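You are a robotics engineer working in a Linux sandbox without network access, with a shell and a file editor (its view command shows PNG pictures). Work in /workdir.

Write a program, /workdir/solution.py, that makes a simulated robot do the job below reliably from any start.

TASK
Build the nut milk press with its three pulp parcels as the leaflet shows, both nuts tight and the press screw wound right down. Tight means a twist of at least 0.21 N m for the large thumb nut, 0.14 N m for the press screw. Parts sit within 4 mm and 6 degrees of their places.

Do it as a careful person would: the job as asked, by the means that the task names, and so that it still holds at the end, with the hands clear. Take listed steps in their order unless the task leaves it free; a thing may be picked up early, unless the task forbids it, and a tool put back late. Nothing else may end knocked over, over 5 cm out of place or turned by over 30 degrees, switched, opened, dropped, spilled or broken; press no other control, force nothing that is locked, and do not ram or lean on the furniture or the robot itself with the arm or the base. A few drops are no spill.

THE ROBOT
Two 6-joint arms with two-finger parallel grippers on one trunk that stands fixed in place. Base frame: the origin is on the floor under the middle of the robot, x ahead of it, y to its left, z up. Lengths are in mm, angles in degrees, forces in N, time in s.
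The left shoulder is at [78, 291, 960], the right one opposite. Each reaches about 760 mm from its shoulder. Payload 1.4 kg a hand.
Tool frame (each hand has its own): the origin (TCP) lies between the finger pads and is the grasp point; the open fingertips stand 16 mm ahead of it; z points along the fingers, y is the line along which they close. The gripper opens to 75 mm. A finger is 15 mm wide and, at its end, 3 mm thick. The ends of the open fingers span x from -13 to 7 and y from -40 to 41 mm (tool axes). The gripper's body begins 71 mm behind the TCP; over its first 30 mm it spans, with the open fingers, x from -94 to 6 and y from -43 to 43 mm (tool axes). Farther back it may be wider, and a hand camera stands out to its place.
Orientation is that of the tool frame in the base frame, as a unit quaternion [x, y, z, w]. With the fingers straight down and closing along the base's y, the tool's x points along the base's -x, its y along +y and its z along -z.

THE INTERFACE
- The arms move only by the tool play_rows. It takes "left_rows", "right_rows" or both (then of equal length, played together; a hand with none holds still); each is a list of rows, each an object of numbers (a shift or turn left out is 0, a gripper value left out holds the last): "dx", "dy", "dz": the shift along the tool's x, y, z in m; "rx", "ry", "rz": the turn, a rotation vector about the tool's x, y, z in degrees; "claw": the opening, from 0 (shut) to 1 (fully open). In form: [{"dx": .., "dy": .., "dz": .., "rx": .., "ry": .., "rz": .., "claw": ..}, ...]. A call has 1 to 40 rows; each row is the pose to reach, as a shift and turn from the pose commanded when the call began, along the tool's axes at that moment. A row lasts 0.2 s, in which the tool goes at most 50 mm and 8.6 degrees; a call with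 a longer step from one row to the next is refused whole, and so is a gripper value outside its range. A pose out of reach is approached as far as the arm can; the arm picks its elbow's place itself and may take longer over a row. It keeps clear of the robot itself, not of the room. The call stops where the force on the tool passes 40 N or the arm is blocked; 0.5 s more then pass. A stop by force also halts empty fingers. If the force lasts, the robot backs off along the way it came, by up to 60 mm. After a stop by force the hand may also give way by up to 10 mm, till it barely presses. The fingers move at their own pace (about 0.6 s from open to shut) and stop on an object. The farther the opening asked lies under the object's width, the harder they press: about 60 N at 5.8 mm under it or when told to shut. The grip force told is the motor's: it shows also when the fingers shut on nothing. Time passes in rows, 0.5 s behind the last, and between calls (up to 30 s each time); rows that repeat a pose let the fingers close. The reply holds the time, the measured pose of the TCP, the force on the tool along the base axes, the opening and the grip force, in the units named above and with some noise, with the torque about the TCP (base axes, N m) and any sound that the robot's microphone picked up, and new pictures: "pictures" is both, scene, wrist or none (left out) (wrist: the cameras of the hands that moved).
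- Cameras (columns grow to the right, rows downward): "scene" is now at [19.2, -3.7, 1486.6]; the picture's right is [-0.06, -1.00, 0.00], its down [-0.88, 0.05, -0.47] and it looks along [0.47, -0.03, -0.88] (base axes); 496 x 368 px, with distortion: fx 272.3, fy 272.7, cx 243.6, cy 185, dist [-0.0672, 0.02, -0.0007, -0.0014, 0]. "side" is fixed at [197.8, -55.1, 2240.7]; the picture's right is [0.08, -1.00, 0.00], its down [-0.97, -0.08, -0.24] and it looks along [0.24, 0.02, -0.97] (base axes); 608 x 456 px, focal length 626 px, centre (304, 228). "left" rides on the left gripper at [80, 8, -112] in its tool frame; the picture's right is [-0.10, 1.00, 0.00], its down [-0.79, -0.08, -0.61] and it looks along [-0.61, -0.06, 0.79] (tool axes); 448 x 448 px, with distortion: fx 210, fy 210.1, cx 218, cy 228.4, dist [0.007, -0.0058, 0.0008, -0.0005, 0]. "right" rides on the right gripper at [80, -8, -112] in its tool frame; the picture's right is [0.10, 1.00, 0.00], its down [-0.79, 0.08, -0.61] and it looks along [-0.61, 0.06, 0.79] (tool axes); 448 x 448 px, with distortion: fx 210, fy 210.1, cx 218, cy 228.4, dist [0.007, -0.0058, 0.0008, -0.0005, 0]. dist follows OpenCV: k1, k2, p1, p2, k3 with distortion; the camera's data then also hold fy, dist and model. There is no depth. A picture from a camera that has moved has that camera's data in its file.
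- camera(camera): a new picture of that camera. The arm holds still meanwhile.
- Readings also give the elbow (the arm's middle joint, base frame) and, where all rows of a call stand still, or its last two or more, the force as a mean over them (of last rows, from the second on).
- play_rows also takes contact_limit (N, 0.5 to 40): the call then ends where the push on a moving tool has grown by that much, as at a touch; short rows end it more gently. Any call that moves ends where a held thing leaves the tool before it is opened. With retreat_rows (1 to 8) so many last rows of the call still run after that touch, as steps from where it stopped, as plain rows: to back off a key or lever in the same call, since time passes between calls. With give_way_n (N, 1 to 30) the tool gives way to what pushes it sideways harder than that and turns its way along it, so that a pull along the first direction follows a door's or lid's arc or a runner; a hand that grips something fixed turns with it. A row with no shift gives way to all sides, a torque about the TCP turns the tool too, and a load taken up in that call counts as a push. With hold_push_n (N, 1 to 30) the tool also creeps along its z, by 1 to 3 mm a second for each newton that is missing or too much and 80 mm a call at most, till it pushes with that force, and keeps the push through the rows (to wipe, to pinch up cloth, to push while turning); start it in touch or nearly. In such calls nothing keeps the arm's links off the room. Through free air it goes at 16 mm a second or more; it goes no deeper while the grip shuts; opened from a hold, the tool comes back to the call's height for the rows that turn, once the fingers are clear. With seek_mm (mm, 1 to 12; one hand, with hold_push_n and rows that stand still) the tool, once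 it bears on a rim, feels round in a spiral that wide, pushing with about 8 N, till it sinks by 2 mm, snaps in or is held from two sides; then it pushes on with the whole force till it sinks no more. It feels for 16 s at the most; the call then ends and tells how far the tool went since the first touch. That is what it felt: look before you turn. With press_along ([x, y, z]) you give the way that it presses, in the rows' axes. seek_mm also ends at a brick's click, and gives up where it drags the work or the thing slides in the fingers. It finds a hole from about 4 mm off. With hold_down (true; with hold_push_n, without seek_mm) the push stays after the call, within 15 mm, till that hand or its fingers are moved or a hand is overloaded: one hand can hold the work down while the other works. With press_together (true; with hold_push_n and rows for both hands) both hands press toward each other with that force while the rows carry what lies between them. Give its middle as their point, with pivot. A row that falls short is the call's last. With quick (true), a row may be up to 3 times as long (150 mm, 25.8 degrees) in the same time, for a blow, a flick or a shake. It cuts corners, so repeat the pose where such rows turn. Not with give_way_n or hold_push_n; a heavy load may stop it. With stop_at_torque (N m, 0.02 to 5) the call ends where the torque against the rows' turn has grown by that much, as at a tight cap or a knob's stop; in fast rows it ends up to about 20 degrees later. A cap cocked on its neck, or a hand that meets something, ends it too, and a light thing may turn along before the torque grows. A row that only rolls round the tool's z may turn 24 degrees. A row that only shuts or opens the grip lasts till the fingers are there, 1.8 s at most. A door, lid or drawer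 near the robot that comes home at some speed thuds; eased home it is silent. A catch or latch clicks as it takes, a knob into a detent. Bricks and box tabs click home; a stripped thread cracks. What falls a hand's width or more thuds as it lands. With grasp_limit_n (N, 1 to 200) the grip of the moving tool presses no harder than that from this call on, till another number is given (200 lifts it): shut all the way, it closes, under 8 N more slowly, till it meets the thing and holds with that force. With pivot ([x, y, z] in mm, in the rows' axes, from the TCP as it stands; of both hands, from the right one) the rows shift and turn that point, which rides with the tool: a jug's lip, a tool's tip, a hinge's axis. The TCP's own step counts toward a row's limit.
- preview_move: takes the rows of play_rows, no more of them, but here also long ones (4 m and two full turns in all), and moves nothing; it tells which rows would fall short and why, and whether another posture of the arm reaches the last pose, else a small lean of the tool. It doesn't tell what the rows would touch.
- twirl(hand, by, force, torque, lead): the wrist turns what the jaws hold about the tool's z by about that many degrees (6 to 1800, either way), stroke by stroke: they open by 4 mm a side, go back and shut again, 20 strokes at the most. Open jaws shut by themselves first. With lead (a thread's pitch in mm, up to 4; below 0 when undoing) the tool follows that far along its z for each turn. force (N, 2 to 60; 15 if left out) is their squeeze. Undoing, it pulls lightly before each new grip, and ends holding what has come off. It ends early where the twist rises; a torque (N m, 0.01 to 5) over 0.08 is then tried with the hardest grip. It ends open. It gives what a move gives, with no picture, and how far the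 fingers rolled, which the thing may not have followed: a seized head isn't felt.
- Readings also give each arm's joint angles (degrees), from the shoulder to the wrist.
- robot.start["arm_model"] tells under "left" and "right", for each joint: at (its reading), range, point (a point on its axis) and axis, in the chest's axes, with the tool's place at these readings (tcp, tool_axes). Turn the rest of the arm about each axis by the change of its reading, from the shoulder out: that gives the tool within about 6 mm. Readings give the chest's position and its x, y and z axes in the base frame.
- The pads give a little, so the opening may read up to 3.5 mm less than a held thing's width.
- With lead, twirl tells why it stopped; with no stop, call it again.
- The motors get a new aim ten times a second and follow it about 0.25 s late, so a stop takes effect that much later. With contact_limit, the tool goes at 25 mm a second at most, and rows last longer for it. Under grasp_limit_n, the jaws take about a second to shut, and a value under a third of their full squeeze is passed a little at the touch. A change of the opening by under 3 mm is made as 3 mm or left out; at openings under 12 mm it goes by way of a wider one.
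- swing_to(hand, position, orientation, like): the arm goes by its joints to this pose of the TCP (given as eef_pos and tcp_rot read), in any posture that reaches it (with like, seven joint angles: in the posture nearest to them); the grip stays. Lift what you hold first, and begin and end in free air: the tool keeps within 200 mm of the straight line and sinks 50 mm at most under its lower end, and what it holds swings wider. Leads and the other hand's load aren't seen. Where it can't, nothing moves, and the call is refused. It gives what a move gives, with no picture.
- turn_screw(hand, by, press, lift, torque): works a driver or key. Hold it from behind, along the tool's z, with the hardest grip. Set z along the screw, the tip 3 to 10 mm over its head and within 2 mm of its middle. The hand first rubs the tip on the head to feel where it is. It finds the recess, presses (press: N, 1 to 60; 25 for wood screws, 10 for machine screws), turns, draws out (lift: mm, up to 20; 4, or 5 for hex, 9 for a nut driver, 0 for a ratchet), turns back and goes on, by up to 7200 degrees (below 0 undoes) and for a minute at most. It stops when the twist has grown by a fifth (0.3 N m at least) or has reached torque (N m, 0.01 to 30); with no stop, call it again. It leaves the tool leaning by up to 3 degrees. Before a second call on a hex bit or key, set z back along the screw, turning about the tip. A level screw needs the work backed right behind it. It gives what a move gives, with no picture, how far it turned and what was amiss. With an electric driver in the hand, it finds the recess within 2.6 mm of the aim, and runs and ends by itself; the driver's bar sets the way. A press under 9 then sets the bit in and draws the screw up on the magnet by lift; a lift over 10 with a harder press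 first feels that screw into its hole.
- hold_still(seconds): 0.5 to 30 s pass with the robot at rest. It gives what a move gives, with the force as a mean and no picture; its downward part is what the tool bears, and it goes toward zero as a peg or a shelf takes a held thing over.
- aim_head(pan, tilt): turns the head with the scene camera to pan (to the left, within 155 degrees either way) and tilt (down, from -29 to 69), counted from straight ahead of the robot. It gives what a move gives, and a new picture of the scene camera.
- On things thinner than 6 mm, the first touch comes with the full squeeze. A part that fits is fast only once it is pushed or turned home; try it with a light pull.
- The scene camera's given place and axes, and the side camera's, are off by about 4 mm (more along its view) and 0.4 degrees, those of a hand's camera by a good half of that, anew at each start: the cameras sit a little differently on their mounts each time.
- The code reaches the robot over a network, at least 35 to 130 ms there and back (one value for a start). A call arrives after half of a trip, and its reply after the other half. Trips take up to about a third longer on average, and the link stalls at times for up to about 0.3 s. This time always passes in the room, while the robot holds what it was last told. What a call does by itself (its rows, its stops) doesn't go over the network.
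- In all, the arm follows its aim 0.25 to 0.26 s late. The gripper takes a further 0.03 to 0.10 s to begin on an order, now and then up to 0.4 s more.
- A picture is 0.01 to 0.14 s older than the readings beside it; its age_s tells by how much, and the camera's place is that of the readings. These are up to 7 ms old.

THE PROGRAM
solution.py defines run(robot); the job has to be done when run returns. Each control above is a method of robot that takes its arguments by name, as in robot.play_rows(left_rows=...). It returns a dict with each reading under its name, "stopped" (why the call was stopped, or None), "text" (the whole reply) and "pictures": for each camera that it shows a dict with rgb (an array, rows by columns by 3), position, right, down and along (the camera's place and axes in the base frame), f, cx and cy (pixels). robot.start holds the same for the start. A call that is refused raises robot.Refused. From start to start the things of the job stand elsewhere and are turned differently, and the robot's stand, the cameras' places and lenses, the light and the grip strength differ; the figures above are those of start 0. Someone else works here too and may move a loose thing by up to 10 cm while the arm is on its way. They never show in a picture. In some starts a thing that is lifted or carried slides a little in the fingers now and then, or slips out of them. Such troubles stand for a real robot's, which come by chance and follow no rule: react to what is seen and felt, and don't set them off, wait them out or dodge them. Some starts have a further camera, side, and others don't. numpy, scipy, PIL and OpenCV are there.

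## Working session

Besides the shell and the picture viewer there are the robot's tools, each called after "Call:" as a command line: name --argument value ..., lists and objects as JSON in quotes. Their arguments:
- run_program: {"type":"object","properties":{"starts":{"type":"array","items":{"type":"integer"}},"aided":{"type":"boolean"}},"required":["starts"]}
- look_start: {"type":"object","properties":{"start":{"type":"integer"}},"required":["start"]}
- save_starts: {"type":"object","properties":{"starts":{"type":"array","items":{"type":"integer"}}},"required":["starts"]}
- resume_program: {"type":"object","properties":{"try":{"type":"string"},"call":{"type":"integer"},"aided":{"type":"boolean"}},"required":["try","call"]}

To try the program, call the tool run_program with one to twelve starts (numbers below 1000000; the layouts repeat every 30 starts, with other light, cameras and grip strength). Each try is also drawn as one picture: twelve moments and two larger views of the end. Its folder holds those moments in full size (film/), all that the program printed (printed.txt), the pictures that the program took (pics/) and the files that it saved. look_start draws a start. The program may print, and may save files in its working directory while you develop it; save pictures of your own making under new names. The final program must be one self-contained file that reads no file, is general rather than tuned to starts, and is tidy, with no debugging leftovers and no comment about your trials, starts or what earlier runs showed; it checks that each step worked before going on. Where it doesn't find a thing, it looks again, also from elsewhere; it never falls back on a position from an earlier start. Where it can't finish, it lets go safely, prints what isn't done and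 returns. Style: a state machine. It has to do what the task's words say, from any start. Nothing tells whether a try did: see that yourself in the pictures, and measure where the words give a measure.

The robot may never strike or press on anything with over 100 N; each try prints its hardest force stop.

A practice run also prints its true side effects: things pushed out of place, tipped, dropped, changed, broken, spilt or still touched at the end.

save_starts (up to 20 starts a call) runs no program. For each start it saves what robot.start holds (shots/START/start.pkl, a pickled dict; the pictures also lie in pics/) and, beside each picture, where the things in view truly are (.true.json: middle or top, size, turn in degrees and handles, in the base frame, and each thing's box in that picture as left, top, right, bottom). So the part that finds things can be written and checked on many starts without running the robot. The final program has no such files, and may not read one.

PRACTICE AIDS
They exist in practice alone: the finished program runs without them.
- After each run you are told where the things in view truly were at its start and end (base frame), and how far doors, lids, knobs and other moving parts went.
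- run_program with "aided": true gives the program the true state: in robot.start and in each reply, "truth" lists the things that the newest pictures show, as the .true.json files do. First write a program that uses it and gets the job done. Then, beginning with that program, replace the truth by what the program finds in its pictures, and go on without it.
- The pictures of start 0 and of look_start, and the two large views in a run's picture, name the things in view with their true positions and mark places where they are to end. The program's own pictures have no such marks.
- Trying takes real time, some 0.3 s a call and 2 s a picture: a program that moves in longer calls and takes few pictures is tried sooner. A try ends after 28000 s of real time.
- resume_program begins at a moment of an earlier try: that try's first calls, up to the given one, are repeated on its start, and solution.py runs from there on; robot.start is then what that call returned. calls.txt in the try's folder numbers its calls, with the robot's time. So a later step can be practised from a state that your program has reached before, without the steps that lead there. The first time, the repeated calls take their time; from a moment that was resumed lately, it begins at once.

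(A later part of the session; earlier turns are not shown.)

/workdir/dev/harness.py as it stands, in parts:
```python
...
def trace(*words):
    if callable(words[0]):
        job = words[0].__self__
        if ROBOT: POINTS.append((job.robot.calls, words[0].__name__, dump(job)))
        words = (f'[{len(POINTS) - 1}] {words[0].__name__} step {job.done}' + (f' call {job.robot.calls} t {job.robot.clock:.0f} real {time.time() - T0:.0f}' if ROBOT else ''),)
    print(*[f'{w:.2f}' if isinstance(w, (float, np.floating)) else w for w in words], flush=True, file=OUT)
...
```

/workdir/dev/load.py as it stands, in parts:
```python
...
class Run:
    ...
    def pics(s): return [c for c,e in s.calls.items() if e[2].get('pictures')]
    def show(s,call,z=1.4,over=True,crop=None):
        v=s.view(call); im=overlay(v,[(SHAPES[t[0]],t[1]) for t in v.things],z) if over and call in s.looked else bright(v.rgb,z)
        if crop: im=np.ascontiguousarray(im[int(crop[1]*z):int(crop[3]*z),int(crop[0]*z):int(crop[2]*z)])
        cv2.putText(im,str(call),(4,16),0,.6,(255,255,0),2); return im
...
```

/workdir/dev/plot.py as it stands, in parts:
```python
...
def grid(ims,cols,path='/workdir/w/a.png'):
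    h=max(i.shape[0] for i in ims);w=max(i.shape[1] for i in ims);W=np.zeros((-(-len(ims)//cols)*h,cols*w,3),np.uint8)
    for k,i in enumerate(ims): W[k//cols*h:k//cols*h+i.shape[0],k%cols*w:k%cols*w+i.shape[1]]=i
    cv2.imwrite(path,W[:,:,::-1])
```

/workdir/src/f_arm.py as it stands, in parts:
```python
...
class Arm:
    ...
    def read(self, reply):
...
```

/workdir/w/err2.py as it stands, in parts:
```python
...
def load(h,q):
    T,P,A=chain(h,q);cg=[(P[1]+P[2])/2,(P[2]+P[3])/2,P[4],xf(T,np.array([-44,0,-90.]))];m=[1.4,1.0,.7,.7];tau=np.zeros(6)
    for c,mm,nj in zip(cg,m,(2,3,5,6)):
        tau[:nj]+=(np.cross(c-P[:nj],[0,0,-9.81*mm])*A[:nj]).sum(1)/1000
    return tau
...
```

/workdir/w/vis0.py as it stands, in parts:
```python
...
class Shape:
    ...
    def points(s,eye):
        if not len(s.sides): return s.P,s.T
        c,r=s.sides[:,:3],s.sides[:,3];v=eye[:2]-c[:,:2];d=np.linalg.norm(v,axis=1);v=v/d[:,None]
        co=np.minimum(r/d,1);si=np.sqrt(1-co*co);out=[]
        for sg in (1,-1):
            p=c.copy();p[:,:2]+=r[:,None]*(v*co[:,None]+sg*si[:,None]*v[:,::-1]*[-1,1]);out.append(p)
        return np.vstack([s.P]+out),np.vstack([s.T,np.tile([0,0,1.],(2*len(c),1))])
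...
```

Call:
run_program --starts '[90,91,92,93,94,95,96,97,98,99,100,101]'

```text
start 90: the program ran to its end; ended at 1222 s after 841 calls; force stops 0; side effects: none; picture: runs/020_start90/film.png
truly, at the start (base frame, mm): press base middle [607.0, 54.0, 846.0], turned -89.0 degrees; catch cup middle [434.0, 40.0, 758.0], turned -29.0 degrees; brass sieve middle [458.0, -46.0, 752.0], turned -94.0 degrees; drip pan middle [688.0, -172.0, 748.0], turned -90.0 degrees; short drain rack middle [722.0, -319.0, 745.0], turned 14.0 degrees; pulp parcel middle [481.0, -130.0, 748.0], turned 1.0 degrees; long press rack middle [553.0, 364.0, 744.0], turned -89.0 degrees; pulp parcel middle [536.0, -222.0, 748.0], turned -2.0 degrees; long press rack middle [722.0, 365.0, 744.0], turned -174.0 degrees; pulp parcel middle [563.0, -359.0, 748.0], turned -125.0 degrees; pressing board middle [751.0, 154.0, 748.0], turned -89.0 degrees; red thrust block middle [362.0, 34.0, 748.0], turned -85.0 degrees; green cross bar middle [418.0, 323.0, 747.0], turned 83.0 degrees; steel collar middle [391.0, -342.0, 744.0], turned 87.0 degrees; steel collar middle [374.0, -56.0, 744.0], turned -158.0 degrees; large thumb nut middle [422.0, -210.0, 747.0], turned -61.0 degrees
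truly, at the end (base frame, mm): press base middle [398.0, 306.0, 845.0], turned -88.0 degrees; catch cup middle [337.0, 305.0, 770.0], turned 33.0 degrees; brass sieve middle [337.0, 305.0, 788.0], turned -154.0 degrees; drip pan middle [407.0, 306.0, 816.0], turned -88.0 degrees; short drain rack middle [424.0, 307.0, 816.0], turned 92.0 degrees; pulp parcel middle [423.0, 304.0, 829.0], turned 91.0 degrees; long press rack middle [425.0, 307.0, 841.0], turned -88.0 degrees; pulp parcel middle [428.0, 305.0, 853.0], turned 91.0 degrees; long press rack middle [426.0, 307.0, 865.0], turned -89.0 degrees; pulp parcel middle [425.0, 305.0, 877.0], turned -89.0 degrees; pressing board middle [751.0, 154.0, 748.0], turned -89.0 degrees; red thrust block middle [362.0, 34.0, 748.0], turned -85.0 degrees; green cross bar middle [464.0, 610.0, 747.0], turned 0.0 degrees; steel collar middle [391.0, -342.0, 744.0], turned 87.0 degrees; steel collar middle [374.0, -56.0, 744.0], turned -158.0 degrees; large thumb nut middle [422.0, -210.0, 747.0], turned -61.0 degrees
<32> Trouble: the rack has been moved
<203> Step 1 done: cup
<238> Step 2 done: sieve
<315> Step 3 done: pan
<356> Trouble: the jaws missed the short rack
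<395> Step 4 done: short rack
<457> Step 5 done: parcel
<510> Step 6 done: rack
<573> Step 7 done: parcel
<653> Trouble: the rack does not sit
<674> Trouble: the jaws missed the rack
<737> Step 8 done: rack
<801> Step 9 done: parcel
<801> Trouble: no way for the left arm
<807> Trouble: no way for the left arm
<812> Trouble: no way for the left arm
<817> Trouble: no way for the left arm
<822> Trouble: no way for the left arm
<827> Trouble: no way for the left arm
<832> Trouble: no way for the left arm
<837> Trouble: no way for the left arm
<841> Not done: board, block, bar, collar, collar, nut, nut, screw
END 9

start 91: the program ran to its end; ended at 1088 s after 590 calls; force stops 0; side effects: none; picture: runs/020_start91/film.png
truly, at the start (base frame, mm): press base middle [503.0, 109.0, 846.0], turned -92.0 degrees; catch cup middle [275.0, 219.0, 758.0], turned -18.0 degrees; brass sieve middle [289.0, -84.0, 752.0], turned 2.0 degrees; drip pan middle [670.0, -200.0, 748.0], turned 82.0 degrees; short drain rack middle [530.0, -329.0, 745.0], turned 177.0 degrees; pulp parcel middle [413.0, -77.0, 748.0], turned -16.0 degrees; long press rack middle [425.0, 381.0, 744.0], turned -88.0 degrees; pulp parcel middle [485.0, -210.0, 748.0], turned 27.0 degrees; long press rack middle [509.0, 370.0, 744.0], turned -94.0 degrees; pulp parcel middle [357.0, -358.0, 748.0], turned 157.0 degrees; pressing board middle [617.0, 390.0, 748.0], turned -105.0 degrees; red thrust block middle [651.0, 165.0, 748.0], turned -169.0 degrees; green cross bar middle [351.0, 387.0, 747.0], turned -85.0 degrees; steel collar middle [317.0, 37.0, 744.0], turned 44.0 degrees; steel collar middle [269.0, 57.0, 744.0], turned -28.0 degrees; large thumb nut middle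 [381.0, -197.0, 747.0], turned -89.0 degrees
truly, at the end (base frame, mm): press base middle [365.0, 381.0, 846.0], turned -66.0 degrees; catch cup middle [313.0, 355.0, 775.0], turned -14.0 degrees; brass sieve middle [289.0, -84.0, 752.0], turned 2.0 degrees; drip pan middle [670.0, -200.0, 748.0], turned 82.0 degrees; short drain rack middle [530.0, -329.0, 745.0], turned 177.0 degrees; pulp parcel middle [413.0, -77.0, 748.0], turned -16.0 degrees; long press rack middle [542.0, 561.0, 744.0], turned 90.0 degrees; pulp parcel middle [485.0, -210.0, 748.0], turned 27.0 degrees; long press rack middle [373.0, 659.0, 744.0], turned -165.0 degrees; pulp parcel middle [357.0, -358.0, 748.0], turned 157.0 degrees; pressing board middle [373.0, 576.0, 748.0], turned 15.0 degrees; red thrust block middle [651.0, 165.0, 748.0], turned -169.0 degrees; green cross bar middle [710.0, 434.0, 747.0], turned -165.0 degrees; steel collar middle [317.0, 37.0, 744.0], turned 44.0 degrees; steel collar middle [269.0, 57.0, 744.0], turned -28.0 degrees; large thumb nut middle [381.0, -197.0, 747.0], turned -89.0 degrees
<211> Trouble: the cup does not sit
<264> Trouble: the cup does not sit
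<285> Trouble: the left arm was stopped: stopped in row 5 (left hand): the held thing left the tool; the commanded pose is now the measured one
<345> Trouble: the cup is nowhere to be seen
<405> Trouble: the cup is nowhere to be seen
<465> Trouble: the cup is nowhere to be seen
<525> Trouble: the cup is nowhere to be seen
<585> Trouble: the cup is nowhere to be seen
<590> Not done: cup, sieve, pan, short rack, parcel, rack, parcel, rack, parcel, board, block, bar, collar, collar, nut, nut, screw
END 0

start 92: the program ran to its end; ended at 1261 s after 665 calls; force stops 0; side effects: none; picture: runs/020_start92/film.png
truly, at the start (base frame, mm): press base middle [437.0, 300.0, 846.0], turned -99.0 degrees; catch cup middle [256.0, 125.0, 758.0], turned 0.0 degrees; brass sieve middle [227.0, 7.0, 752.0], turned -123.0 degrees; drip pan middle [538.0, 78.0, 748.0], turned -90.0 degrees; short drain rack middle [706.0, 18.0, 745.0], turned 17.0 degrees; pulp parcel middle [362.0, 115.0, 748.0], turned 13.0 degrees; long press rack middle [381.0, 622.0, 744.0], turned 93.0 degrees; pulp parcel middle [385.0, 32.0, 748.0], turned 2.0 degrees; long press rack middle [463.0, 566.0, 744.0], turned -89.0 degrees; pulp parcel middle [326.0, -162.0, 748.0], turned -92.0 degrees; pressing board middle [566.0, 580.0, 748.0], turned 86.0 degrees; red thrust block middle [192.0, 518.0, 748.0], turned -39.0 degrees; green cross bar middle [281.0, 640.0, 747.0], turned 95.0 degrees; steel collar middle [455.0, -86.0, 744.0], turned 77.0 degrees; steel collar middle [394.0, -63.0, 744.0], turned 132.0 degrees; large thumb nut middle [299.0, -14.0, 747.0], turned -95.0 degrees
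truly, at the end (base frame, mm): press base middle [330.0, 153.0, 846.0], turned -112.0 degrees; catch cup middle [272.0, 177.0, 772.0], turned 24.0 degrees; brass sieve middle [272.0, 177.0, 790.0], turned -85.0 degrees; drip pan middle [339.0, 150.0, 816.0], turned -111.0 degrees; short drain rack middle [706.0, 18.0, 745.0], turned 17.0 degrees; pulp parcel middle [472.0, -28.0, 748.0], turned -30.0 degrees; long press rack middle [381.0, 622.0, 744.0], turned 93.0 degrees; pulp parcel middle [261.0, 428.0, 748.0], turned -1.0 degrees; long press rack middle [463.0, 566.0, 744.0], turned -89.0 degrees; pulp parcel middle [326.0, -162.0, 748.0], turned -92.0 degrees; pressing board middle [566.0, 580.0, 748.0], turned 86.0 degrees; red thrust block middle [192.0, 518.0, 748.0], turned -39.0 degrees; green cross bar middle [281.0, 640.0, 747.0], turned 95.0 degrees; steel collar middle [455.0, -86.0, 744.0], turned 77.0 degrees; steel collar middle [394.0, -63.0, 744.0], turned 132.0 degrees; large thumb nut middle [299.0, -14.0, 747.0], turned -95.0 degrees
<208> Step 1 done: cup
<239> Step 2 done: sieve
<282> Trouble: the pan does not sit
<298> Trouble: the left arm was stopped: stopped in row 4 (left hand): the held thing left the tool; the commanded pose is now the measured one
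<360> Trouble: the pan is nowhere to be seen
<420> Trouble: the pan is nowhere to be seen
<480> Trouble: the pan is nowhere to be seen
<540> Trouble: the pan is nowhere to be seen
<600> Trouble: the pan is nowhere to be seen
<660> Trouble: the pan is nowhere to be seen
<665> Not done: pan, short rack, parcel, rack, parcel, rack, parcel, board, block, bar, collar, collar, nut, nut, screw
END 2

start 93: the program ran to its end; ended at 1318 s after 901 calls; force stops 0; side effects: none; picture: runs/020_start93/film.png
truly, at the start (base frame, mm): press base middle [581.0, 43.0, 846.0], turned -92.0 degrees; catch cup middle [394.0, 10.0, 758.0], turned 37.0 degrees; brass sieve middle [359.0, -137.0, 752.0], turned 86.0 degrees; drip pan middle [638.0, -172.0, 748.0], turned -90.0 degrees; short drain rack middle [432.0, -381.0, 745.0], turned 9.0 degrees; pulp parcel middle [475.0, -132.0, 748.0], turned -6.0 degrees; long press rack middle [474.0, 328.0, 744.0], turned -88.0 degrees; pulp parcel middle [501.0, -211.0, 748.0], turned -1.0 degrees; long press rack middle [561.0, 323.0, 744.0], turned 91.0 degrees; pulp parcel middle [511.0, -295.0, 748.0], turned 1.0 degrees; pressing board middle [661.0, 310.0, 748.0], turned -87.0 degrees; red thrust block middle [337.0, 260.0, 748.0], turned 13.0 degrees; green cross bar middle [398.0, 325.0, 747.0], turned -90.0 degrees; steel collar middle [678.0, -295.0, 744.0], turned -18.0 degrees; steel collar middle [767.0, -211.0, 744.0], turned -88.0 degrees; large thumb nut middle [391.0, -238.0, 747.0], turned -85.0 degrees
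truly, at the end (base frame, mm): press base middle [388.0, 349.0, 846.0], turned -81.0 degrees; catch cup middle [327.0, 339.0, 772.0], turned 90.0 degrees; brass sieve middle [326.0, 339.0, 790.0], turned -99.0 degrees; drip pan middle [396.0, 351.0, 816.0], turned -81.0 degrees; short drain rack middle [413.0, 353.0, 817.0], turned 99.0 degrees; pulp parcel middle [413.0, 351.0, 830.0], turned -81.0 degrees; long press rack middle [415.0, 354.0, 866.0], turned 99.0 degrees; pulp parcel middle [415.0, 355.0, 854.0], turned -80.0 degrees; long press rack middle [416.0, 353.0, 842.0], turned -81.0 degrees; pulp parcel middle [415.0, 354.0, 878.0], turned -81.0 degrees; pressing board middle [415.0, 354.0, 894.0], turned -81.0 degrees; red thrust block middle [414.0, 354.0, 906.0], turned 21.0 degrees; green cross bar middle [415.0, 352.0, 925.0], turned 99.0 degrees; steel collar middle [400.0, 449.0, 936.0], turned 47.0 degrees; steel collar middle [767.0, -211.0, 744.0], turned -88.0 degrees; large thumb nut middle [391.0, -238.0, 747.0], turned -85.0 degrees
<257> Step 1 done: cup
<294> Step 2 done: sieve
<356> Step 3 done: pan
<414> Step 4 done: short rack
<417> Trouble: the parcel has been moved
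<482> Step 5 done: parcel
<525> Step 6 done: rack
<578> Step 7 done: parcel
<581> Trouble: the left arm does not reach along a line
<626> Step 8 done: rack
<681> Step 9 done: parcel
<730> Step 10 done: board
<764> Step 11 done: block
<802> Step 12 done: bar
<861> Step 13 done: collar
<861> Trouble: no way to take the collar
<867> Trouble: no way to take the collar
<872> Trouble: no way to take the collar
<877> Trouble: no way to take the collar
<882> Trouble: no way to take the collar
<887> Trouble: no way to take the collar
<892> Trouble: no way to take the collar
<897> Trouble: no way to take the collar
<901> Not done: collar, nut, nut, screw
END 13

start 94: the program ran to its end; ended at 834 s after 571 calls; force stops 0; side effects: none; picture: runs/020_start94/film.png
truly, at the start (base frame, mm): press base middle [493.0, 151.0, 846.0], turned -93.0 degrees; catch cup middle [344.0, 125.0, 758.0], turned 2.0 degrees; brass sieve middle [294.0, 27.0, 752.0], turned -146.0 degrees; drip pan middle [580.0, -71.0, 748.0], turned -86.0 degrees; short drain rack middle [683.0, -238.0, 745.0], turned 138.0 degrees; pulp parcel middle [432.0, -36.0, 748.0], turned -10.0 degrees; long press rack middle [419.0, 421.0, 744.0], turned -90.0 degrees; pulp parcel middle [426.0, -115.0, 748.0], turned 3.0 degrees; long press rack middle [531.0, 446.0, 744.0], turned -91.0 degrees; pulp parcel middle [399.0, -291.0, 748.0], turned 9.0 degrees; pressing board middle [664.0, 486.0, 748.0], turned -114.0 degrees; red thrust block middle [281.0, 291.0, 748.0], turned 112.0 degrees; green cross bar middle [345.0, 474.0, 747.0], turned -96.0 degrees; steel collar middle [352.0, 252.0, 744.0], turned 135.0 degrees; steel collar middle [534.0, -217.0, 744.0], turned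 -104.0 degrees; large thumb nut middle [443.0, -198.0, 747.0], turned -113.0 degrees
truly, at the end (base frame, mm): press base middle [381.0, 381.0, 846.0], turned -67.0 degrees; catch cup middle [321.0, 357.0, 775.0], turned 39.0 degrees; brass sieve middle [322.0, 357.0, 793.0], turned -97.0 degrees; drip pan middle [580.0, -71.0, 748.0], turned -86.0 degrees; short drain rack middle [683.0, -238.0, 745.0], turned 138.0 degrees; pulp parcel middle [432.0, -36.0, 748.0], turned -10.0 degrees; long press rack middle [292.0, -141.0, 744.0], turned 90.0 degrees; pulp parcel middle [426.0, -115.0, 748.0], turned 3.0 degrees; long press rack middle [289.0, 635.0, 744.0], turned -90.0 degrees; pulp parcel middle [399.0, -291.0, 748.0], turned 9.0 degrees; pressing board middle [664.0, 486.0, 748.0], turned -114.0 degrees; red thrust block middle [281.0, 291.0, 748.0], turned 112.0 degrees; green cross bar middle [357.0, 636.0, 747.0], turned -90.0 degrees; steel collar middle [274.0, 145.0, 744.0], turned 121.0 degrees; steel collar middle [534.0, -217.0, 744.0], turned -104.0 degrees; large thumb nut middle [443.0, -198.0, 747.0], turned -113.0 degrees
<91> Trouble: the left arm was stopped: stopped in row 6 (left hand): the held thing left the tool; the commanded pose is now the measured one
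<239> Step 1 done: cup
<270> Trouble: the sieve does not sit
<310> Trouble: the sieve does not sit
<354> Trouble: the sieve does not sit
<396> Trouble: the sieve does not sit
<438> Trouble: the sieve does not sit
<483> Trouble: the sieve does not sit
<524> Trouble: the sieve does not sit
<564> Trouble: the sieve does not sit
<571> Not done: sieve, pan, short rack, parcel, rack, parcel, rack, parcel, board, block, bar, collar, collar, nut, nut, screw
END 1

start 95: the program ran to its end; ended at 659 s after 290 calls; force stops 0; side effects: none; picture: runs/020_start95/film.png
truly, at the start (base frame, mm): press base middle [531.0, 159.0, 846.0], turned -93.0 degrees; catch cup middle [280.0, 204.0, 758.0], turned -21.0 degrees; brass sieve middle [347.0, 98.0, 752.0], turned 59.0 degrees; drip pan middle [594.0, -62.0, 748.0], turned -97.0 degrees; short drain rack middle [736.0, -178.0, 745.0], turned -71.0 degrees; pulp parcel middle [450.0, -16.0, 748.0], turned -6.0 degrees; long press rack middle [431.0, 414.0, 744.0], turned -94.0 degrees; pulp parcel middle [429.0, -128.0, 748.0], turned -4.0 degrees; long press rack middle [521.0, 422.0, 744.0], turned -91.0 degrees; pulp parcel middle [454.0, -262.0, 748.0], turned -30.0 degrees; pressing board middle [597.0, 434.0, 748.0], turned -91.0 degrees; red thrust block middle [277.0, -45.0, 748.0], turned -72.0 degrees; green cross bar middle [311.0, 398.0, 747.0], turned -103.0 degrees; steel collar middle [352.0, 26.0, 744.0], turned 62.0 degrees; steel collar middle [359.0, -22.0, 744.0], turned 120.0 degrees; large thumb nut middle [296.0, -163.0, 747.0], turned -82.0 degrees
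truly, at the end (base frame, mm): press base middle [531.0, 159.0, 846.0], turned -93.0 degrees; catch cup middle [280.0, 204.0, 758.0], turned -21.0 degrees; brass sieve middle [347.0, 98.0, 752.0], turned 59.0 degrees; drip pan middle [594.0, -62.0, 748.0], turned -97.0 degrees; short drain rack middle [736.0, -178.0, 745.0], turned -71.0 degrees; pulp parcel middle [450.0, -16.0, 748.0], turned -6.0 degrees; long press rack middle [373.0, 697.0, 744.0], turned -90.0 degrees; pulp parcel middle [429.0, -128.0, 748.0], turned -4.0 degrees; long press rack middle [457.0, 697.0, 744.0], turned -90.0 degrees; pulp parcel middle [454.0, -262.0, 748.0], turned -30.0 degrees; pressing board middle [290.0, 654.0, 748.0], turned 90.0 degrees; red thrust block middle [277.0, -45.0, 748.0], turned -72.0 degrees; green cross bar middle [311.0, 398.0, 747.0], turned -103.0 degrees; steel collar middle [352.0, 26.0, 744.0], turned 62.0 degrees; steel collar middle [359.0, -22.0, 744.0], turned 120.0 degrees; large thumb nut middle [296.0, -163.0, 747.0], turned -82.0 degrees
<45> Trouble: the left arm was stopped: stopped in row 7 (left hand): the held thing left the tool; the commanded pose is now the measured one
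<110> Trouble: the board has been moved
<224> Trouble: the bar has been moved
<253> Trouble: the bar has been moved
<261> Trouble: the bar has been moved
<269> Trouble: the bar has been moved
<277> Trouble: the bar has been moved
<285> Trouble: the bar has been moved
<290> Not done: cup, sieve, pan, short rack, parcel, rack, parcel, rack, parcel, board, block, bar, collar, collar, nut, nut, screw
END 0

start 96: the program ran to its end; ended at 1015 s after 606 calls; force stops 0; side effects: none; picture: runs/020_start96/film.png
truly, at the start (base frame, mm): press base middle [556.0, 98.0, 846.0], turned -88.0 degrees; catch cup middle [329.0, 297.0, 758.0], turned -70.0 degrees; brass sieve middle [354.0, -8.0, 752.0], turned 90.0 degrees; drip pan middle [669.0, -138.0, 748.0], turned -81.0 degrees; short drain rack middle [743.0, -302.0, 745.0], turned -70.0 degrees; pulp parcel middle [485.0, -85.0, 748.0], turned -4.0 degrees; long press rack middle [467.0, 439.0, 744.0], turned -88.0 degrees; pulp parcel middle [501.0, -160.0, 748.0], turned 2.0 degrees; long press rack middle [581.0, 397.0, 744.0], turned -90.0 degrees; pulp parcel middle [493.0, -322.0, 748.0], turned 139.0 degrees; pressing board middle [661.0, 404.0, 748.0], turned -90.0 degrees; red thrust block middle [319.0, 418.0, 748.0], turned -125.0 degrees; green cross bar middle [398.0, 375.0, 747.0], turned -90.0 degrees; steel collar middle [414.0, 29.0, 744.0], turned -98.0 degrees; steel collar middle [487.0, -237.0, 744.0], turned -153.0 degrees; large thumb nut middle [337.0, -159.0, 747.0], turned -20.0 degrees
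truly, at the end (base frame, mm): press base middle [389.0, 340.0, 846.0], turned -81.0 degrees; catch cup middle [328.0, 330.0, 772.0], turned -62.0 degrees; brass sieve middle [327.0, 329.0, 790.0], turned 145.0 degrees; drip pan middle [396.0, 341.0, 822.0], turned -81.0 degrees; short drain rack middle [607.0, -323.0, 745.0], turned -71.0 degrees; pulp parcel middle [485.0, -85.0, 748.0], turned -4.0 degrees; long press rack middle [409.0, 659.0, 744.0], turned -89.0 degrees; pulp parcel middle [501.0, -160.0, 748.0], turned 2.0 degrees; long press rack middle [326.0, 625.0, 744.0], turned 91.0 degrees; pulp parcel middle [500.0, -321.0, 748.0], turned 139.0 degrees; pressing board middle [661.0, 404.0, 748.0], turned -90.0 degrees; red thrust block middle [343.0, 81.0, 748.0], turned 175.0 degrees; green cross bar middle [389.0, -171.0, 747.0], turned 106.0 degrees; steel collar middle [414.0, 29.0, 744.0], turned -98.0 degrees; steel collar middle [487.0, -237.0, 744.0], turned -153.0 degrees; large thumb nut middle [337.0, -159.0, 747.0], turned -20.0 degrees
<32> Trouble: the rack has been moved
<82> Trouble: the bar has been moved
<90> Trouble: the bar has been moved
<98> Trouble: the bar has been moved
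<106> Trouble: the bar has been moved
<287> Step 1 done: cup
<328> Step 2 done: sieve
<407> Trouble: the pan does not sit
<469> Step 3 done: pan
<517> Trouble: the jaws missed the short rack
<526> Trouble: the right arm was stopped: stopped in row 20 (right hand): the arm was blocked; the commanded pose is now the measured one
<529> Trouble: the right arm does not reach along a line
<552> Trouble: the jaws missed the short rack
<560> Trouble: the short rack has been moved
<584> Trouble: the jaws missed the short rack
<592> Trouble: the right arm was stopped: stopped in row 20 (right hand): the arm was blocked; the commanded pose is now the measured one
<600> Trouble: the right arm was stopped: stopped in row 20 (right hand): the arm was blocked; the commanded pose is now the measured one
<606> Not done: short rack, parcel, rack, parcel, rack, parcel, board, block, bar, collar, collar, nut, nut, screw
END 3

start 97: the program ran to its end; ended at 970 s after 626 calls; force stops 0; side effects: press grid is still touched; picture: runs/020_start97/film.png
truly, at the start (base frame, mm): press base middle [626.0, 49.0, 846.0], turned -80.0 degrees; catch cup middle [323.0, -125.0, 758.0], turned -176.0 degrees; brass sieve middle [431.0, -2.0, 752.0], turned -170.0 degrees; drip pan middle [651.0, -202.0, 748.0], turned -102.0 degrees; short drain rack middle [687.0, -401.0, 745.0], turned -1.0 degrees; pulp parcel middle [499.0, -139.0, 748.0], turned -10.0 degrees; long press rack middle [480.0, 350.0, 744.0], turned -91.0 degrees; pulp parcel middle [474.0, -222.0, 748.0], turned 8.0 degrees; long press rack middle [568.0, 349.0, 744.0], turned -91.0 degrees; pulp parcel middle [541.0, -351.0, 748.0], turned 10.0 degrees; pressing board middle [702.0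, 352.0, 748.0], turned 77.0 degrees; red thrust block middle [341.0, -38.0, 748.0], turned -43.0 degrees; green cross bar middle [367.0, 326.0, 747.0], turned -102.0 degrees; steel collar middle [364.0, 15.0, 744.0], turned -86.0 degrees; steel collar middle [445.0, 180.0, 744.0], turned 29.0 degrees; large thumb nut middle [379.0, -216.0, 747.0], turned 4.0 degrees
truly, at the end (base frame, mm): press base middle [356.0, 324.0, 846.0], turned -88.0 degrees; catch cup middle [294.0, 322.0, 772.0], turned -43.0 degrees; brass sieve middle [293.0, 322.0, 790.0], turned -77.0 degrees; drip pan middle [364.0, 324.0, 822.0], turned -86.0 degrees; short drain rack middle [384.0, 327.0, 851.0], turned 93.0 degrees; pulp parcel middle [499.0, -139.0, 748.0], turned -10.0 degrees; long press rack middle [362.0, 603.0, 744.0], turned -119.0 degrees; pulp parcel middle [474.0, -222.0, 748.0], turned 8.0 degrees; long press rack middle [550.0, 438.0, 744.0], turned -59.0 degrees; pulp parcel middle [541.0, -351.0, 748.0], turned 10.0 degrees; pressing board middle [702.0, 352.0, 748.0], turned 77.0 degrees; red thrust block middle [341.0, -38.0, 748.0], turned -43.0 degrees; green cross bar middle [489.0, 616.0, 747.0], turned -134.0 degrees; steel collar middle [364.0, 15.0, 744.0], turned -86.0 degrees; steel collar middle [331.0, 69.0, 744.0], turned -1.0 degrees; large thumb nut middle [379.0, -216.0, 747.0], turned 4.0 degrees
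<32> Trouble: the rack has been moved
<56> Trouble: the jaws missed the rack
<320> Trouble: the cup does not sit
<370> Step 1 done: cup
<408> Step 2 done: sieve
<475> Step 3 done: pan
<609> Trouble: the short rack does not go in
<612> Trouble: out of the left arm's reach
<614> Trouble: out of the left arm's reach
<616> Trouble: out of the left arm's reach
<618> Trouble: out of the left arm's reach
<620> Trouble: out of the left arm's reach
<622> Trouble: out of the left arm's reach
<624> Trouble: out of the left arm's reach
<626> Not done: short rack, parcel, rack, parcel, rack, parcel, board, block, bar, collar, collar, nut, nut, screw
END 3

start 98: the program ran to its end; ended at 1020 s after 605 calls; force stops 1, the hardest at 40 N; side effects: none; picture: runs/020_start98/film.png
truly, at the start (base frame, mm): press base middle [574.0, 53.0, 846.0], turned 83.0 degrees; catch cup middle [374.0, -148.0, 758.0], turned 106.0 degrees; brass sieve middle [386.0, -54.0, 752.0], turned -95.0 degrees; drip pan middle [633.0, -199.0, 748.0], turned -88.0 degrees; short drain rack middle [749.0, -372.0, 745.0], turned -171.0 degrees; pulp parcel middle [484.0, -141.0, 748.0], turned -5.0 degrees; long press rack middle [481.0, 343.0, 744.0], turned -88.0 degrees; pulp parcel middle [480.0, -235.0, 748.0], turned -1.0 degrees; long press rack middle [575.0, 322.0, 744.0], turned -89.0 degrees; pulp parcel middle [559.0, -345.0, 748.0], turned 94.0 degrees; pressing board middle [664.0, 380.0, 748.0], turned -87.0 degrees; red thrust block middle [402.0, 16.0, 748.0], turned -93.0 degrees; green cross bar middle [378.0, 398.0, 747.0], turned -87.0 degrees; steel collar middle [339.0, -273.0, 744.0], turned 140.0 degrees; steel collar middle [749.0, -280.0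, 744.0], turned -58.0 degrees; large thumb nut middle [393.0, -276.0, 747.0], turned -67.0 degrees
truly, at the end (base frame, mm): press base middle [409.0, 341.0, 846.0], turned 95.0 degrees; catch cup middle [426.0, 344.0, 834.0], turned 55.0 degrees; brass sieve middle [386.0, -54.0, 752.0], turned -95.0 degrees; drip pan middle [633.0, -199.0, 748.0], turned -88.0 degrees; short drain rack middle [749.0, -372.0, 745.0], turned -171.0 degrees; pulp parcel middle [484.0, -141.0, 748.0], turned -5.0 degrees; long press rack middle [417.0, 644.0, 744.0], turned 180.0 degrees; pulp parcel middle [480.0, -235.0, 748.0], turned -1.0 degrees; long press rack middle [417.0, 562.0, 744.0], turned 0.0 degrees; pulp parcel middle [559.0, -345.0, 748.0], turned 94.0 degrees; pressing board middle [661.0, 390.0, 748.0], turned -91.0 degrees; red thrust block middle [402.0, 16.0, 748.0], turned -93.0 degrees; green cross bar middle [319.0, 14.0, 747.0], turned 90.0 degrees; steel collar middle [339.0, -273.0, 744.0], turned 140.0 degrees; steel collar middle [749.0, -280.0, 744.0], turned -58.0 degrees; large thumb nut middle [393.0, -276.0, 747.0], turned -67.0 degrees
<174> Trouble: the left arm was stopped: stopped in row 21 (left hand): the force on the tool passed its limit at 40 N (the readings are from after the stop); the commanded pose is now the measured one
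<247> Trouble: the cup does not sit
<289> Trouble: the cup does not sit
<397> Trouble: the cup does not sit
<418> Trouble: the left arm was stopped: stopped in row 8 (left hand): the held thing left the tool; the commanded pose is now the measured one
<480> Trouble: the cup is nowhere to be seen
<540> Trouble: the cup is nowhere to be seen
<600> Trouble: the cup is nowhere to be seen
<605> Not done: cup, sieve, pan, short rack, parcel, rack, parcel, rack, parcel, board, block, bar, collar, collar, nut, nut, screw
END 0

start 99: the program ran to its end; ended at 506 s after 284 calls; force stops 0; side effects: press base is still touched; picture: runs/020_start99/film.png
truly, at the start (base frame, mm): press base middle [510.0, 203.0, 846.0], turned -92.0 degrees; catch cup middle [356.0, 170.0, 758.0], turned -90.0 degrees; brass sieve middle [361.0, -253.0, 752.0], turned 117.0 degrees; drip pan middle [659.0, -44.0, 748.0], turned -69.0 degrees; short drain rack middle [671.0, -201.0, 745.0], turned 173.0 degrees; pulp parcel middle [401.0, 21.0, 748.0], turned 11.0 degrees; long press rack middle [277.0, 257.0, 744.0], turned 95.0 degrees; pulp parcel middle [413.0, -88.0, 748.0], turned 10.0 degrees; long press rack middle [513.0, 465.0, 744.0], turned -90.0 degrees; pulp parcel middle [493.0, -202.0, 748.0], turned -89.0 degrees; pressing board middle [598.0, 460.0, 748.0], turned -90.0 degrees; red thrust block middle [341.0, 104.0, 748.0], turned -10.0 degrees; green cross bar middle [372.0, 561.0, 747.0], turned 134.0 degrees; steel collar middle [427.0, -174.0, 744.0], turned 143.0 degrees; steel collar middle [381.0, -178.0, 744.0], turned -88.0 degrees; large thumb nut middle [312.0, -25.0, 747.0], turned -22.0 degrees
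truly, at the end (base frame, mm): press base middle [338.0, 433.0, 846.0], turned -68.0 degrees; catch cup middle [356.0, 170.0, 758.0], turned -90.0 degrees; brass sieve middle [361.0, -253.0, 752.0], turned 117.0 degrees; drip pan middle [659.0, -44.0, 748.0], turned -69.0 degrees; short drain rack middle [671.0, -201.0, 745.0], turned 173.0 degrees; pulp parcel middle [401.0, 21.0, 748.0], turned 11.0 degrees; long press rack middle [600.0, 697.0, 744.0], turned -135.0 degrees; pulp parcel middle [413.0, -88.0, 748.0], turned 10.0 degrees; long press rack middle [384.0, 815.0, 744.0], turned -163.0 degrees; pulp parcel middle [493.0, -202.0, 748.0], turned -89.0 degrees; pressing board middle [370.0, 693.0, 748.0], turned -15.0 degrees; red thrust block middle [341.0, 104.0, 748.0], turned -10.0 degrees; green cross bar middle [534.0, -47.0, 747.0], turned 105.0 degrees; steel collar middle [427.0, -174.0, 744.0], turned 143.0 degrees; steel collar middle [381.0, -178.0, 744.0], turned -88.0 degrees; large thumb nut middle [312.0, -25.0, 747.0], turned -22.0 degrees
<45> Trouble: the jaws missed the board
<113> Trouble: the bar has been moved
<237> Trouble: the left arm was stopped: None
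<241> Trouble: the left arm was stopped: None
<244> Trouble: the left arm was stopped: None
<262> Trouble: the left arm was stopped: None
<266> Trouble: the left arm was stopped: None
<280> Trouble: the left arm was stopped: None
<284> Not done: cup, sieve, pan, short rack, parcel, rack, parcel, rack, parcel, board, block, bar, collar, collar, nut, nut, screw
END 0

start 100: the program ran to its end; ended at 827 s after 528 calls; force stops 0; side effects: press rack1 is still touched; picture: runs/020_start100/film.png
truly, at the start (base frame, mm): press base middle [556.0, 159.0, 846.0], turned 177.0 degrees; catch cup middle [329.0, 276.0, 758.0], turned -160.0 degrees; brass sieve middle [303.0, -302.0, 752.0], turned 57.0 degrees; drip pan middle [603.0, -38.0, 748.0], turned -10.0 degrees; short drain rack middle [674.0, -253.0, 745.0], turned -159.0 degrees; pulp parcel middle [384.0, -23.0, 748.0], turned 10.0 degrees; long press rack middle [430.0, 425.0, 744.0], turned -88.0 degrees; pulp parcel middle [426.0, -124.0, 748.0], turned -3.0 degrees; long press rack middle [521.0, 427.0, 744.0], turned -90.0 degrees; pulp parcel middle [441.0, -200.0, 748.0], turned 2.0 degrees; pressing board middle [647.0, 464.0, 748.0], turned -118.0 degrees; red thrust block middle [289.0, 19.0, 748.0], turned -60.0 degrees; green cross bar middle [334.0, 489.0, 747.0], turned -102.0 degrees; steel collar middle [292.0, 108.0, 744.0], turned -47.0 degrees; steel collar middle [346.0, 72.0, 744.0], turned -177.0 degrees; large thumb nut middle [337.0, -102.0, 747.0], turned -69.0 degrees
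truly, at the end (base frame, mm): press base middle [392.0, 359.0, 846.0], turned 109.0 degrees; catch cup middle [449.0, 379.0, 772.0], turned -171.0 degrees; brass sieve middle [448.0, 379.0, 790.0], turned 46.0 degrees; drip pan middle [383.0, 356.0, 816.0], turned 109.0 degrees; short drain rack middle [365.0, 349.0, 817.0], turned -71.0 degrees; pulp parcel middle [366.0, 348.0, 830.0], turned 110.0 degrees; long press rack middle [435.0, 613.0, 744.0], turned 135.0 degrees; pulp parcel middle [426.0, -124.0, 748.0], turned -3.0 degrees; long press rack middle [362.0, 349.0, 941.0], turned 109.0 degrees; pulp parcel middle [441.0, -200.0, 748.0], turned 2.0 degrees; pressing board middle [647.0, 464.0, 748.0], turned -118.0 degrees; red thrust block middle [289.0, 19.0, 748.0], turned -60.0 degrees; green cross bar middle [578.0, 547.0, 747.0], turned -135.0 degrees; steel collar middle [292.0, 108.0, 744.0], turned -47.0 degrees; steel collar middle [346.0, 72.0, 744.0], turned -177.0 degrees; large thumb nut middle [337.0, -102.0, 747.0], turned -69.0 degrees
<218> Step 1 done: cup
<277> Step 2 done: sieve
<351> Step 3 done: pan
<412> Step 4 done: short rack
<448> Step 5 done: parcel
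<487> Trouble: the rack does not sit
<503> Trouble: the jaws missed the rack
<522> Trouble: the left arm does not reach along a line
<523> Trouble: the left arm does not reach along a line
<524> Trouble: the left arm does not reach along a line
<525> Trouble: the left arm does not reach along a line
<526> Trouble: the left arm does not reach along a line
<527> Trouble: the left arm does not reach along a line
<528> Not done: rack, parcel, rack, parcel, board, block, bar, collar, collar, nut, nut, screw
END 5

start 101: the program ran to its end; ended at 1875 s after 982 calls; force stops 0; side effects: press rack1 on the floor; press bar on the floor; picture: runs/020_start101/film.png
truly, at the start (base frame, mm): press base middle [525.0, 56.0, 846.0], turned -88.0 degrees; catch cup middle [368.0, -19.0, 758.0], turned 112.0 degrees; brass sieve middle [275.0, -80.0, 752.0], turned -49.0 degrees; drip pan middle [602.0, -170.0, 748.0], turned -88.0 degrees; short drain rack middle [634.0, -324.0, 745.0], turned -35.0 degrees; pulp parcel middle [446.0, -119.0, 748.0], turned 4.0 degrees; long press rack middle [433.0, 314.0, 744.0], turned -89.0 degrees; pulp parcel middle [452.0, -196.0, 748.0], turned 3.0 degrees; long press rack middle [519.0, 315.0, 744.0], turned -89.0 degrees; pulp parcel middle [452.0, -290.0, 748.0], turned 29.0 degrees; pressing board middle [643.0, 353.0, 748.0], turned -86.0 degrees; red thrust block middle [303.0, 151.0, 748.0], turned -175.0 degrees; green cross bar middle [310.0, 311.0, 747.0], turned 59.0 degrees; steel collar middle [312.0, -325.0, 744.0], turned -52.0 degrees; steel collar middle [347.0, -139.0, 744.0], turned 18.0 degrees; large thumb nut middle [334.0, -260.0, 747.0], turned -118.0 degrees
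truly, at the end (base frame, mm): press base middle [352.0, 330.0, 846.0], turned -83.0 degrees; catch cup middle [290.0, 323.0, 772.0], turned 164.0 degrees; brass sieve middle [289.0, 323.0, 790.0], turned 24.0 degrees; drip pan middle [360.0, 330.0, 816.0], turned -83.0 degrees; short drain rack middle [377.0, 334.0, 817.0], turned 97.0 degrees; pulp parcel middle [266.0, 322.0, 810.0], turned 96.0 degrees; long press rack middle [400.0, 537.0, 744.0], turned 179.0 degrees; pulp parcel middle [452.0, -196.0, 748.0], turned 3.0 degrees; long press rack middle [221.0, 597.0, 4.0], turned -80.0 degrees; pulp parcel middle [452.0, -290.0, 748.0], turned 29.0 degrees; pressing board middle [775.0, 353.0, 748.0], turned -131.0 degrees; red thrust block middle [303.0, 151.0, 748.0], turned -175.0 degrees; green cross bar middle [280.0, 108.0, 7.0], turned -79.0 degrees; steel collar middle [312.0, -325.0, 744.0], turned -52.0 degrees; steel collar middle [347.0, -139.0, 744.0], turned 18.0 degrees; large thumb nut middle [334.0, -260.0, 747.0], turned -118.0 degrees
<115> Trouble: the jaws missed the board
<234> Step 1 done: cup
<245> Trouble: the left arm was stopped: stopped in row 6 (left hand): the held thing left the tool; the commanded pose is now the measured one
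<253> Trouble: the sieve has been moved
<292> Step 2 done: sieve
<394> Step 3 done: pan
<462> Step 4 done: short rack
<514> Trouble: the parcel sits askew
<532> Trouble: the parcel has been moved
<607> Trouble: the parcel has been moved
<680> Trouble: the parcel has been moved
<754> Trouble: the parcel has been moved
<827> Trouble: the parcel has been moved
<901> Trouble: the parcel has been moved
<976> Trouble: the parcel has been moved
<982> Not done: parcel, rack, parcel, rack, parcel, board, block, bar, collar, collar, nut, nut, screw
END 4
```

```bash
cd /workdir; cat > dev/tr.sh <<'E'
# tr.sh RUN FROM TO : the trace between two points
awk -v a="[$2]" -v b="[$3]" '$1==a{p=1} $1==b{p=0} p' /workdir/runs/$1*/trace.txt | grep -v -E "${4:-^zzz}" | cut -c1-${5:-170}
E
for s in 90 91 92 93 94 96 97 98 100 101; do echo "== $s"; awk '/fit step 0/{p=1} /step 1 /{p=0} p' runs/020_start$s/trace.txt | grep -E "take|lowered|seen|lies|level|Trouble" | head -9 | cut -c1-110; done
```

```text
== 90
   lowered [-3.4  0.1 -6.  -0.6  1.2  0.1] proud -5.36
   seen 0.69 [-2.1  0.  -0.1 -0.5  1.1  0.1]
   lies 0.78 [-0.4 -0.6  0.4] 1.01
   level 0.78 [-0.6 -1.   0. ] 0
== 91
   lowered [-5.1 -0.4 -5.6 -0.3  1.7  0.8] proud -4.75
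   seen 0.59 [-3.4 -0.5 -1.7 -1.1  2.2  1.1]
   lies 0.72 [-3.2 -8.5  5.6] 9.62
Trouble: the cup does not sit
   take tilt 0 0 0 [294.9 369.4] 25.40
   lowered [-4.6 -0.1 -4.8  0.1  1.7  0.3] proud -3.98
   seen 0.62 [-8.1  1.2  3.7  0.9  6.9  0.5]
   lies 0.71 [-1.7 -7.2  4.8] 8.31
Trouble: the cup does not sit
== 92
   lowered [-2.3  0.4 -1.6  3.   3.7 -0.8] proud 0.67
   lowered [-2.7  0.4 -3.4 -0.1  1.  -0. ] proud -2.92
   seen 0.66 [-1.5  0.1  1.3 -0.1  1.5 -3.1]
   lies 0.75 [0.9 0.2 1. ] 0.17
   level 0.75 [1.  0.5 0. ] 0
== 93
   lowered [-4.5 -0.2 -5.5  0.2  5.1  0.1] proud -3.04
   seen 0.66 [-2.3 -0.  -0.9  0.3  4.6  0.3]
   lies 0.78 [ 0.1 -1.1  1.3] 0.22
   level 0.79 [ 0.1 -0.5  0. ] 0
== 94
   lowered [-5.3 -0.6 -5.3 -0.5  1.7  0.3] proud -4.46
   seen 0.60 [-2.6 -0.2 -0.3 -0.2  1.1  0.6]
   lies 0.66 [-0.4 -1.6  2.3] 0.71
   level 0.65 [-0.1 -0.7 -0. ] 0
== 96
   lowered [-4.3  0.  -4.5 -0.4  2.8  0.4] proud -3.14
   seen 0.68 [-2.4  0.1  1.1 -0.4  2.2  0.4]
   lies 0.74 [ 0.1 -0.9  1.4] 0.34
   level 0.75 [ 0.1 -0.3  0. ] 0
== 97
   lowered [-5.   0.  -5.2 -0.4  2.2  0.4] proud -4.13
   seen 0.61 [-6.3  1.1 -1.2  0.8  6.8  0.6]
   lies 0.72 [-1.  -8.7  5.7] 9.21
Trouble: the cup does not sit
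   take tilt 0 0 0 [298.6 324.2] 2.09
   lowered [-2.8 -0.1 -5.9 -0.4  1.7  0.1] proud -5.04
   seen 0.68 [-1.7  0.1 -0.9 -0.2  2.5  0.1]
   lies 0.73 [-0.4 -0.8  1.5] 0.13
   level 0.72 [-0.4 -0.2  0. ] 0
== 98
   lowered [ 0.7 -0.2 -7.7 -3.1  1.9  0.5] proud -5.93
   seen 0.77 [-1.6 -2.4 -3.8 -5.2  7.  -1.2]
   lies 0.64 [-2.6 -9.6  4.8] 3.48
Trouble: the cup does not sit
   take tilt 0 0 0 [474.4 356.9] 4.14
   lowered [-3.8 -0.1 -4.8 -0.4  0.4  0.3] proud -4.52
   seen 0.61 [-1.6  0.1 -1.4  0.2 -0.7  0.4]
   lies 0.56 [ 2.5 -0.3  3.1] 8.68
Trouble: the cup does not sit
== 100
   lowered [-3.5  0.4 -5.8  0.2  1.  -0. ] proud -5.32
   seen 0.77 [-2.3  0.4  0.6  0.1  0.7 -0.1]
   lies 0.81 [-0.1  1.5  1.4] 0.64
   level 0.79 [-0.1  0.8  0.1] 0
== 101
   lowered [-3.2  0.4 -5.4  0.3  2.8 -0.1] proud -4.07
   seen 0.66 [-2.2  0.1 -2.  -0.4  5.   0.2]
   lies 0.78 [-0.3 -0.9  1. ] 0.39
   level 0.78 [-0.5 -0.4  0. ] 0
```

```bash
cd /workdir; for s in 91 94 90; do awk '/fit step 0/{p=1} /Trouble|advance/{if(p)exit} p' runs/020_start$s/trace.txt | cut -c1-130; done; cat > w/t.py <<'E'
exec(open('/workdir/dev/load.py').read())
ims=[]
for s in (91,94):
    r=Run(f'020_start{s}'); i=[k for k,p in enumerate(r.points) if p[1]=='fit'][0]; a,b=r.points[i][0],r.points[i+2][0]
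    P=[c for c in r.pics() if a<c<=b]; print(P)
    ims+=[r.show(c,2.2,True,(130,110,310,290)) for c in P[-4:]]
    for c in range(P[-3],P[-1]):
        if c in r.sent: print(c,r.sent[c][1][-1]-r.sent[c][2],r.sent[c][2],r.sent[c][3][:3,3],r.calls[c][2]['left_force'],r.sent[c][5])
grid(ims,4)
E
python w/t.py
```

```text
[11] fit step 0 call 191 t 330 real 462
     poor 0.63
     poor 0.63
     poor 0.63
     poor 0.62
     poor 0.61
     poor 0.61
   hover 0.61 0.73 [ 1.4  1.5  4.9  0.4 -0.2  0.5]
     align [3.1 1.1 0.3]
     poor 0.63
     poor 0.63
     poor 0.64
   hover 0.64 0.75 [ 4.3  0.1  4.1 -0.2 -0.8  0.9]
     align [0.2]
   lowered [-5.1 -0.4 -5.6 -0.3  1.7  0.8] proud -4.75
     poor 0.60
     poor 0.59
     poor 0.59
   seen 0.59 [-3.4 -0.5 -1.7 -1.1  2.2  1.1]
[12] check step 0 call 209 t 354 real 500
   lies 0.72 [-3.2 -8.5  5.6] 9.62
[14] fit step 0 call 219 t 355 real 423
     poor 0.64
     poor 0.65
     poor 0.65
   hover 0.65 0.76 [ 1.8  0.   5.6 -0.3 -0.3  0.1]
     align [3.1 0.3]
     poor 0.62
     poor 0.65
     poor 0.64
   hover 0.64 0.78 [ 4.2  0.1  5.3 -0.4 -0.7  0.3]
     align [0.7 0.3]
   lowered [-5.3 -0.6 -5.3 -0.5  1.7  0.3] proud -4.46
     poor 0.61
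     poor 0.59
     poor 0.60
   seen 0.60 [-2.6 -0.2 -0.3 -0.2  1.1  0.6]
[15] check step 0 call 237 t 380 real 460
   lies 0.66 [-0.4 -1.6  2.3] 0.71
   level 0.65 [-0.1 -0.7 -0. ] 0
[12] fit step 0 call 182 t 299 real 434
   hover 0.75 0.71 [-0.7  2.2  4.8  0.1  0.2  0.1]
     align [5.1 1.2 0.6 0.3]
   hover 0.74 0.71 [ 3.6 -0.1  4.4 -0.6 -0.7  0.1]
     align [0.4]
   lowered [-3.4  0.1 -6.  -0.6  1.2  0.1] proud -5.36
   seen 0.69 [-2.1  0.  -0.1 -0.5  1.1  0.1]
[13] check step 0 call 201 t 322 real 462
   lies 0.78 [-0.4 -0.6  0.4] 1.01
   level 0.78 [-0.6 -1.   0. ] 0
[194, 197, 201, 204, 211]
202 [-0.07  1.24 -0.15  0.06  0.03 -0.08] [  9.71  21.12 126.49  34.48   4.55   1.9 ] [294.8  367.73 794.13] [-4.9, -0.6, 4.3] follow<land
203 [-0.06 -0.44 -0.26  0.16  0.02 -0.08] [  9.71  21.02 126.49  34.48   4.55   1.9 ] [295.11 367.79 794.54] [-1.0, -0.2, -0.7] relax<sight_press
205 [-0.06 -0.46 -0.22  0.03 -0.01 -0.09] [  9.71  21.   126.48  34.48   4.55   1.9 ] [295.44 367.91 794.74] [-1.7, 0.1, -1.3] relax<release
206 [-0.06 -0.47 -0.16 -0.2   0.09 -0.09] [  9.71  21.01 126.42  34.71   4.45   1.9 ] [294.96 367.54 795.05] [-1.5, 0.3, -0.9] grip<release
207 [-0.06 -0.47 -0.16 -0.2   0.09 -0.09] [  9.71  21.01 126.42  34.71   4.45   1.9 ] [294.96 367.54 795.05] [-0.8, -0.8, -0.1] grip<release
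208 [-0.06 -1.5  -1.15  1.39  0.09 -0.08] [  9.71  18.67 125.5   37.43   4.45   1.9 ] [296.66 367.84 808.97] [0.3, -0.3, -4.0] follow<release
209 [-0.06 -1.54 -1.16  1.48  0.08 -0.09] [  9.71  14.37 122.86  43.79   4.46   1.9 ] [298.31 368.16 838.65] [0.0, -0.4, -4.5] follow<release
210 [-0.06 -0.49 -0.25  0.23 -0.01 -0.09] [  9.71  14.38 122.88  43.6    4.45   1.9 ] [298.96 368.26 838.38] [-0.3, 0.8, -0.4] relax<sight_press
[222, 225, 228, 232, 239]
229 [ 0.   -0.31 -0.33  0.01  0.05  0.01] [ 10.69  17.2  127.2   29.9    3.36   1.29] [318.18 366.45 804.83] [0.7, 0.1, -1.9] pulse<align
230 [ 0.    1.57 -0.5   0.28  0.05 -0.  ] [ 10.69  19.86 127.37  29.64   3.36   1.3 ] [310.8  364.99 793.71] [-3.6, -0.3, 4.1] follow<land
231 [ 0.   -0.12 -0.23 -0.2   0.05  0.  ] [ 10.69  19.65 127.3   29.83   3.36   1.3 ] [311.12 365.06 794.84] [-1.2, 0.2, -0.1] relax<sight_press
233 [ 0.   -0.2  -0.27 -0.15  0.02  0.09] [ 10.69  19.6  127.3   29.9    3.36   1.2 ] [311.48 365.21 795.55] [-1.4, -0.4, -1.1] relax<release
234 [ 0.   -0.24 -0.18 -0.54  0.12  0.09] [ 10.69  19.64 127.22  30.29   3.26   1.2 ] [310.49 364.74 795.94] [-1.3, -0.7, -0.3] grip<release
235 [ 0.   -0.24 -0.18 -0.54  0.12  0.18] [ 10.69  19.64 127.21  30.29   3.26   1.11] [310.5  364.66 795.94] [-0.4, -0.1, -0.3] grip<release
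236 [ 0.   -1.54 -1.1   1.    0.15  0.19] [ 10.69  17.59 126.04  33.44   3.24   1.1 ] [311.33 364.83 809.62] [0.3, -0.3, -4.5] follow<release
237 [ 0.   -1.32 -1.27  1.19  0.15  0.18] [ 10.69  13.33 123.28  40.16   3.24   1.11] [311.97 365.14 839.58] [-0.8, 0.8, -4.5] follow<release
238 [ 0.   -0.32 -0.3   0.06  0.02 -0.01] [ 10.69  13.4  123.32  40.02   3.24   1.11] [312.15 365.17 839.1 ] [-0.4, -0.3, -2.3] relax<sight_press
```

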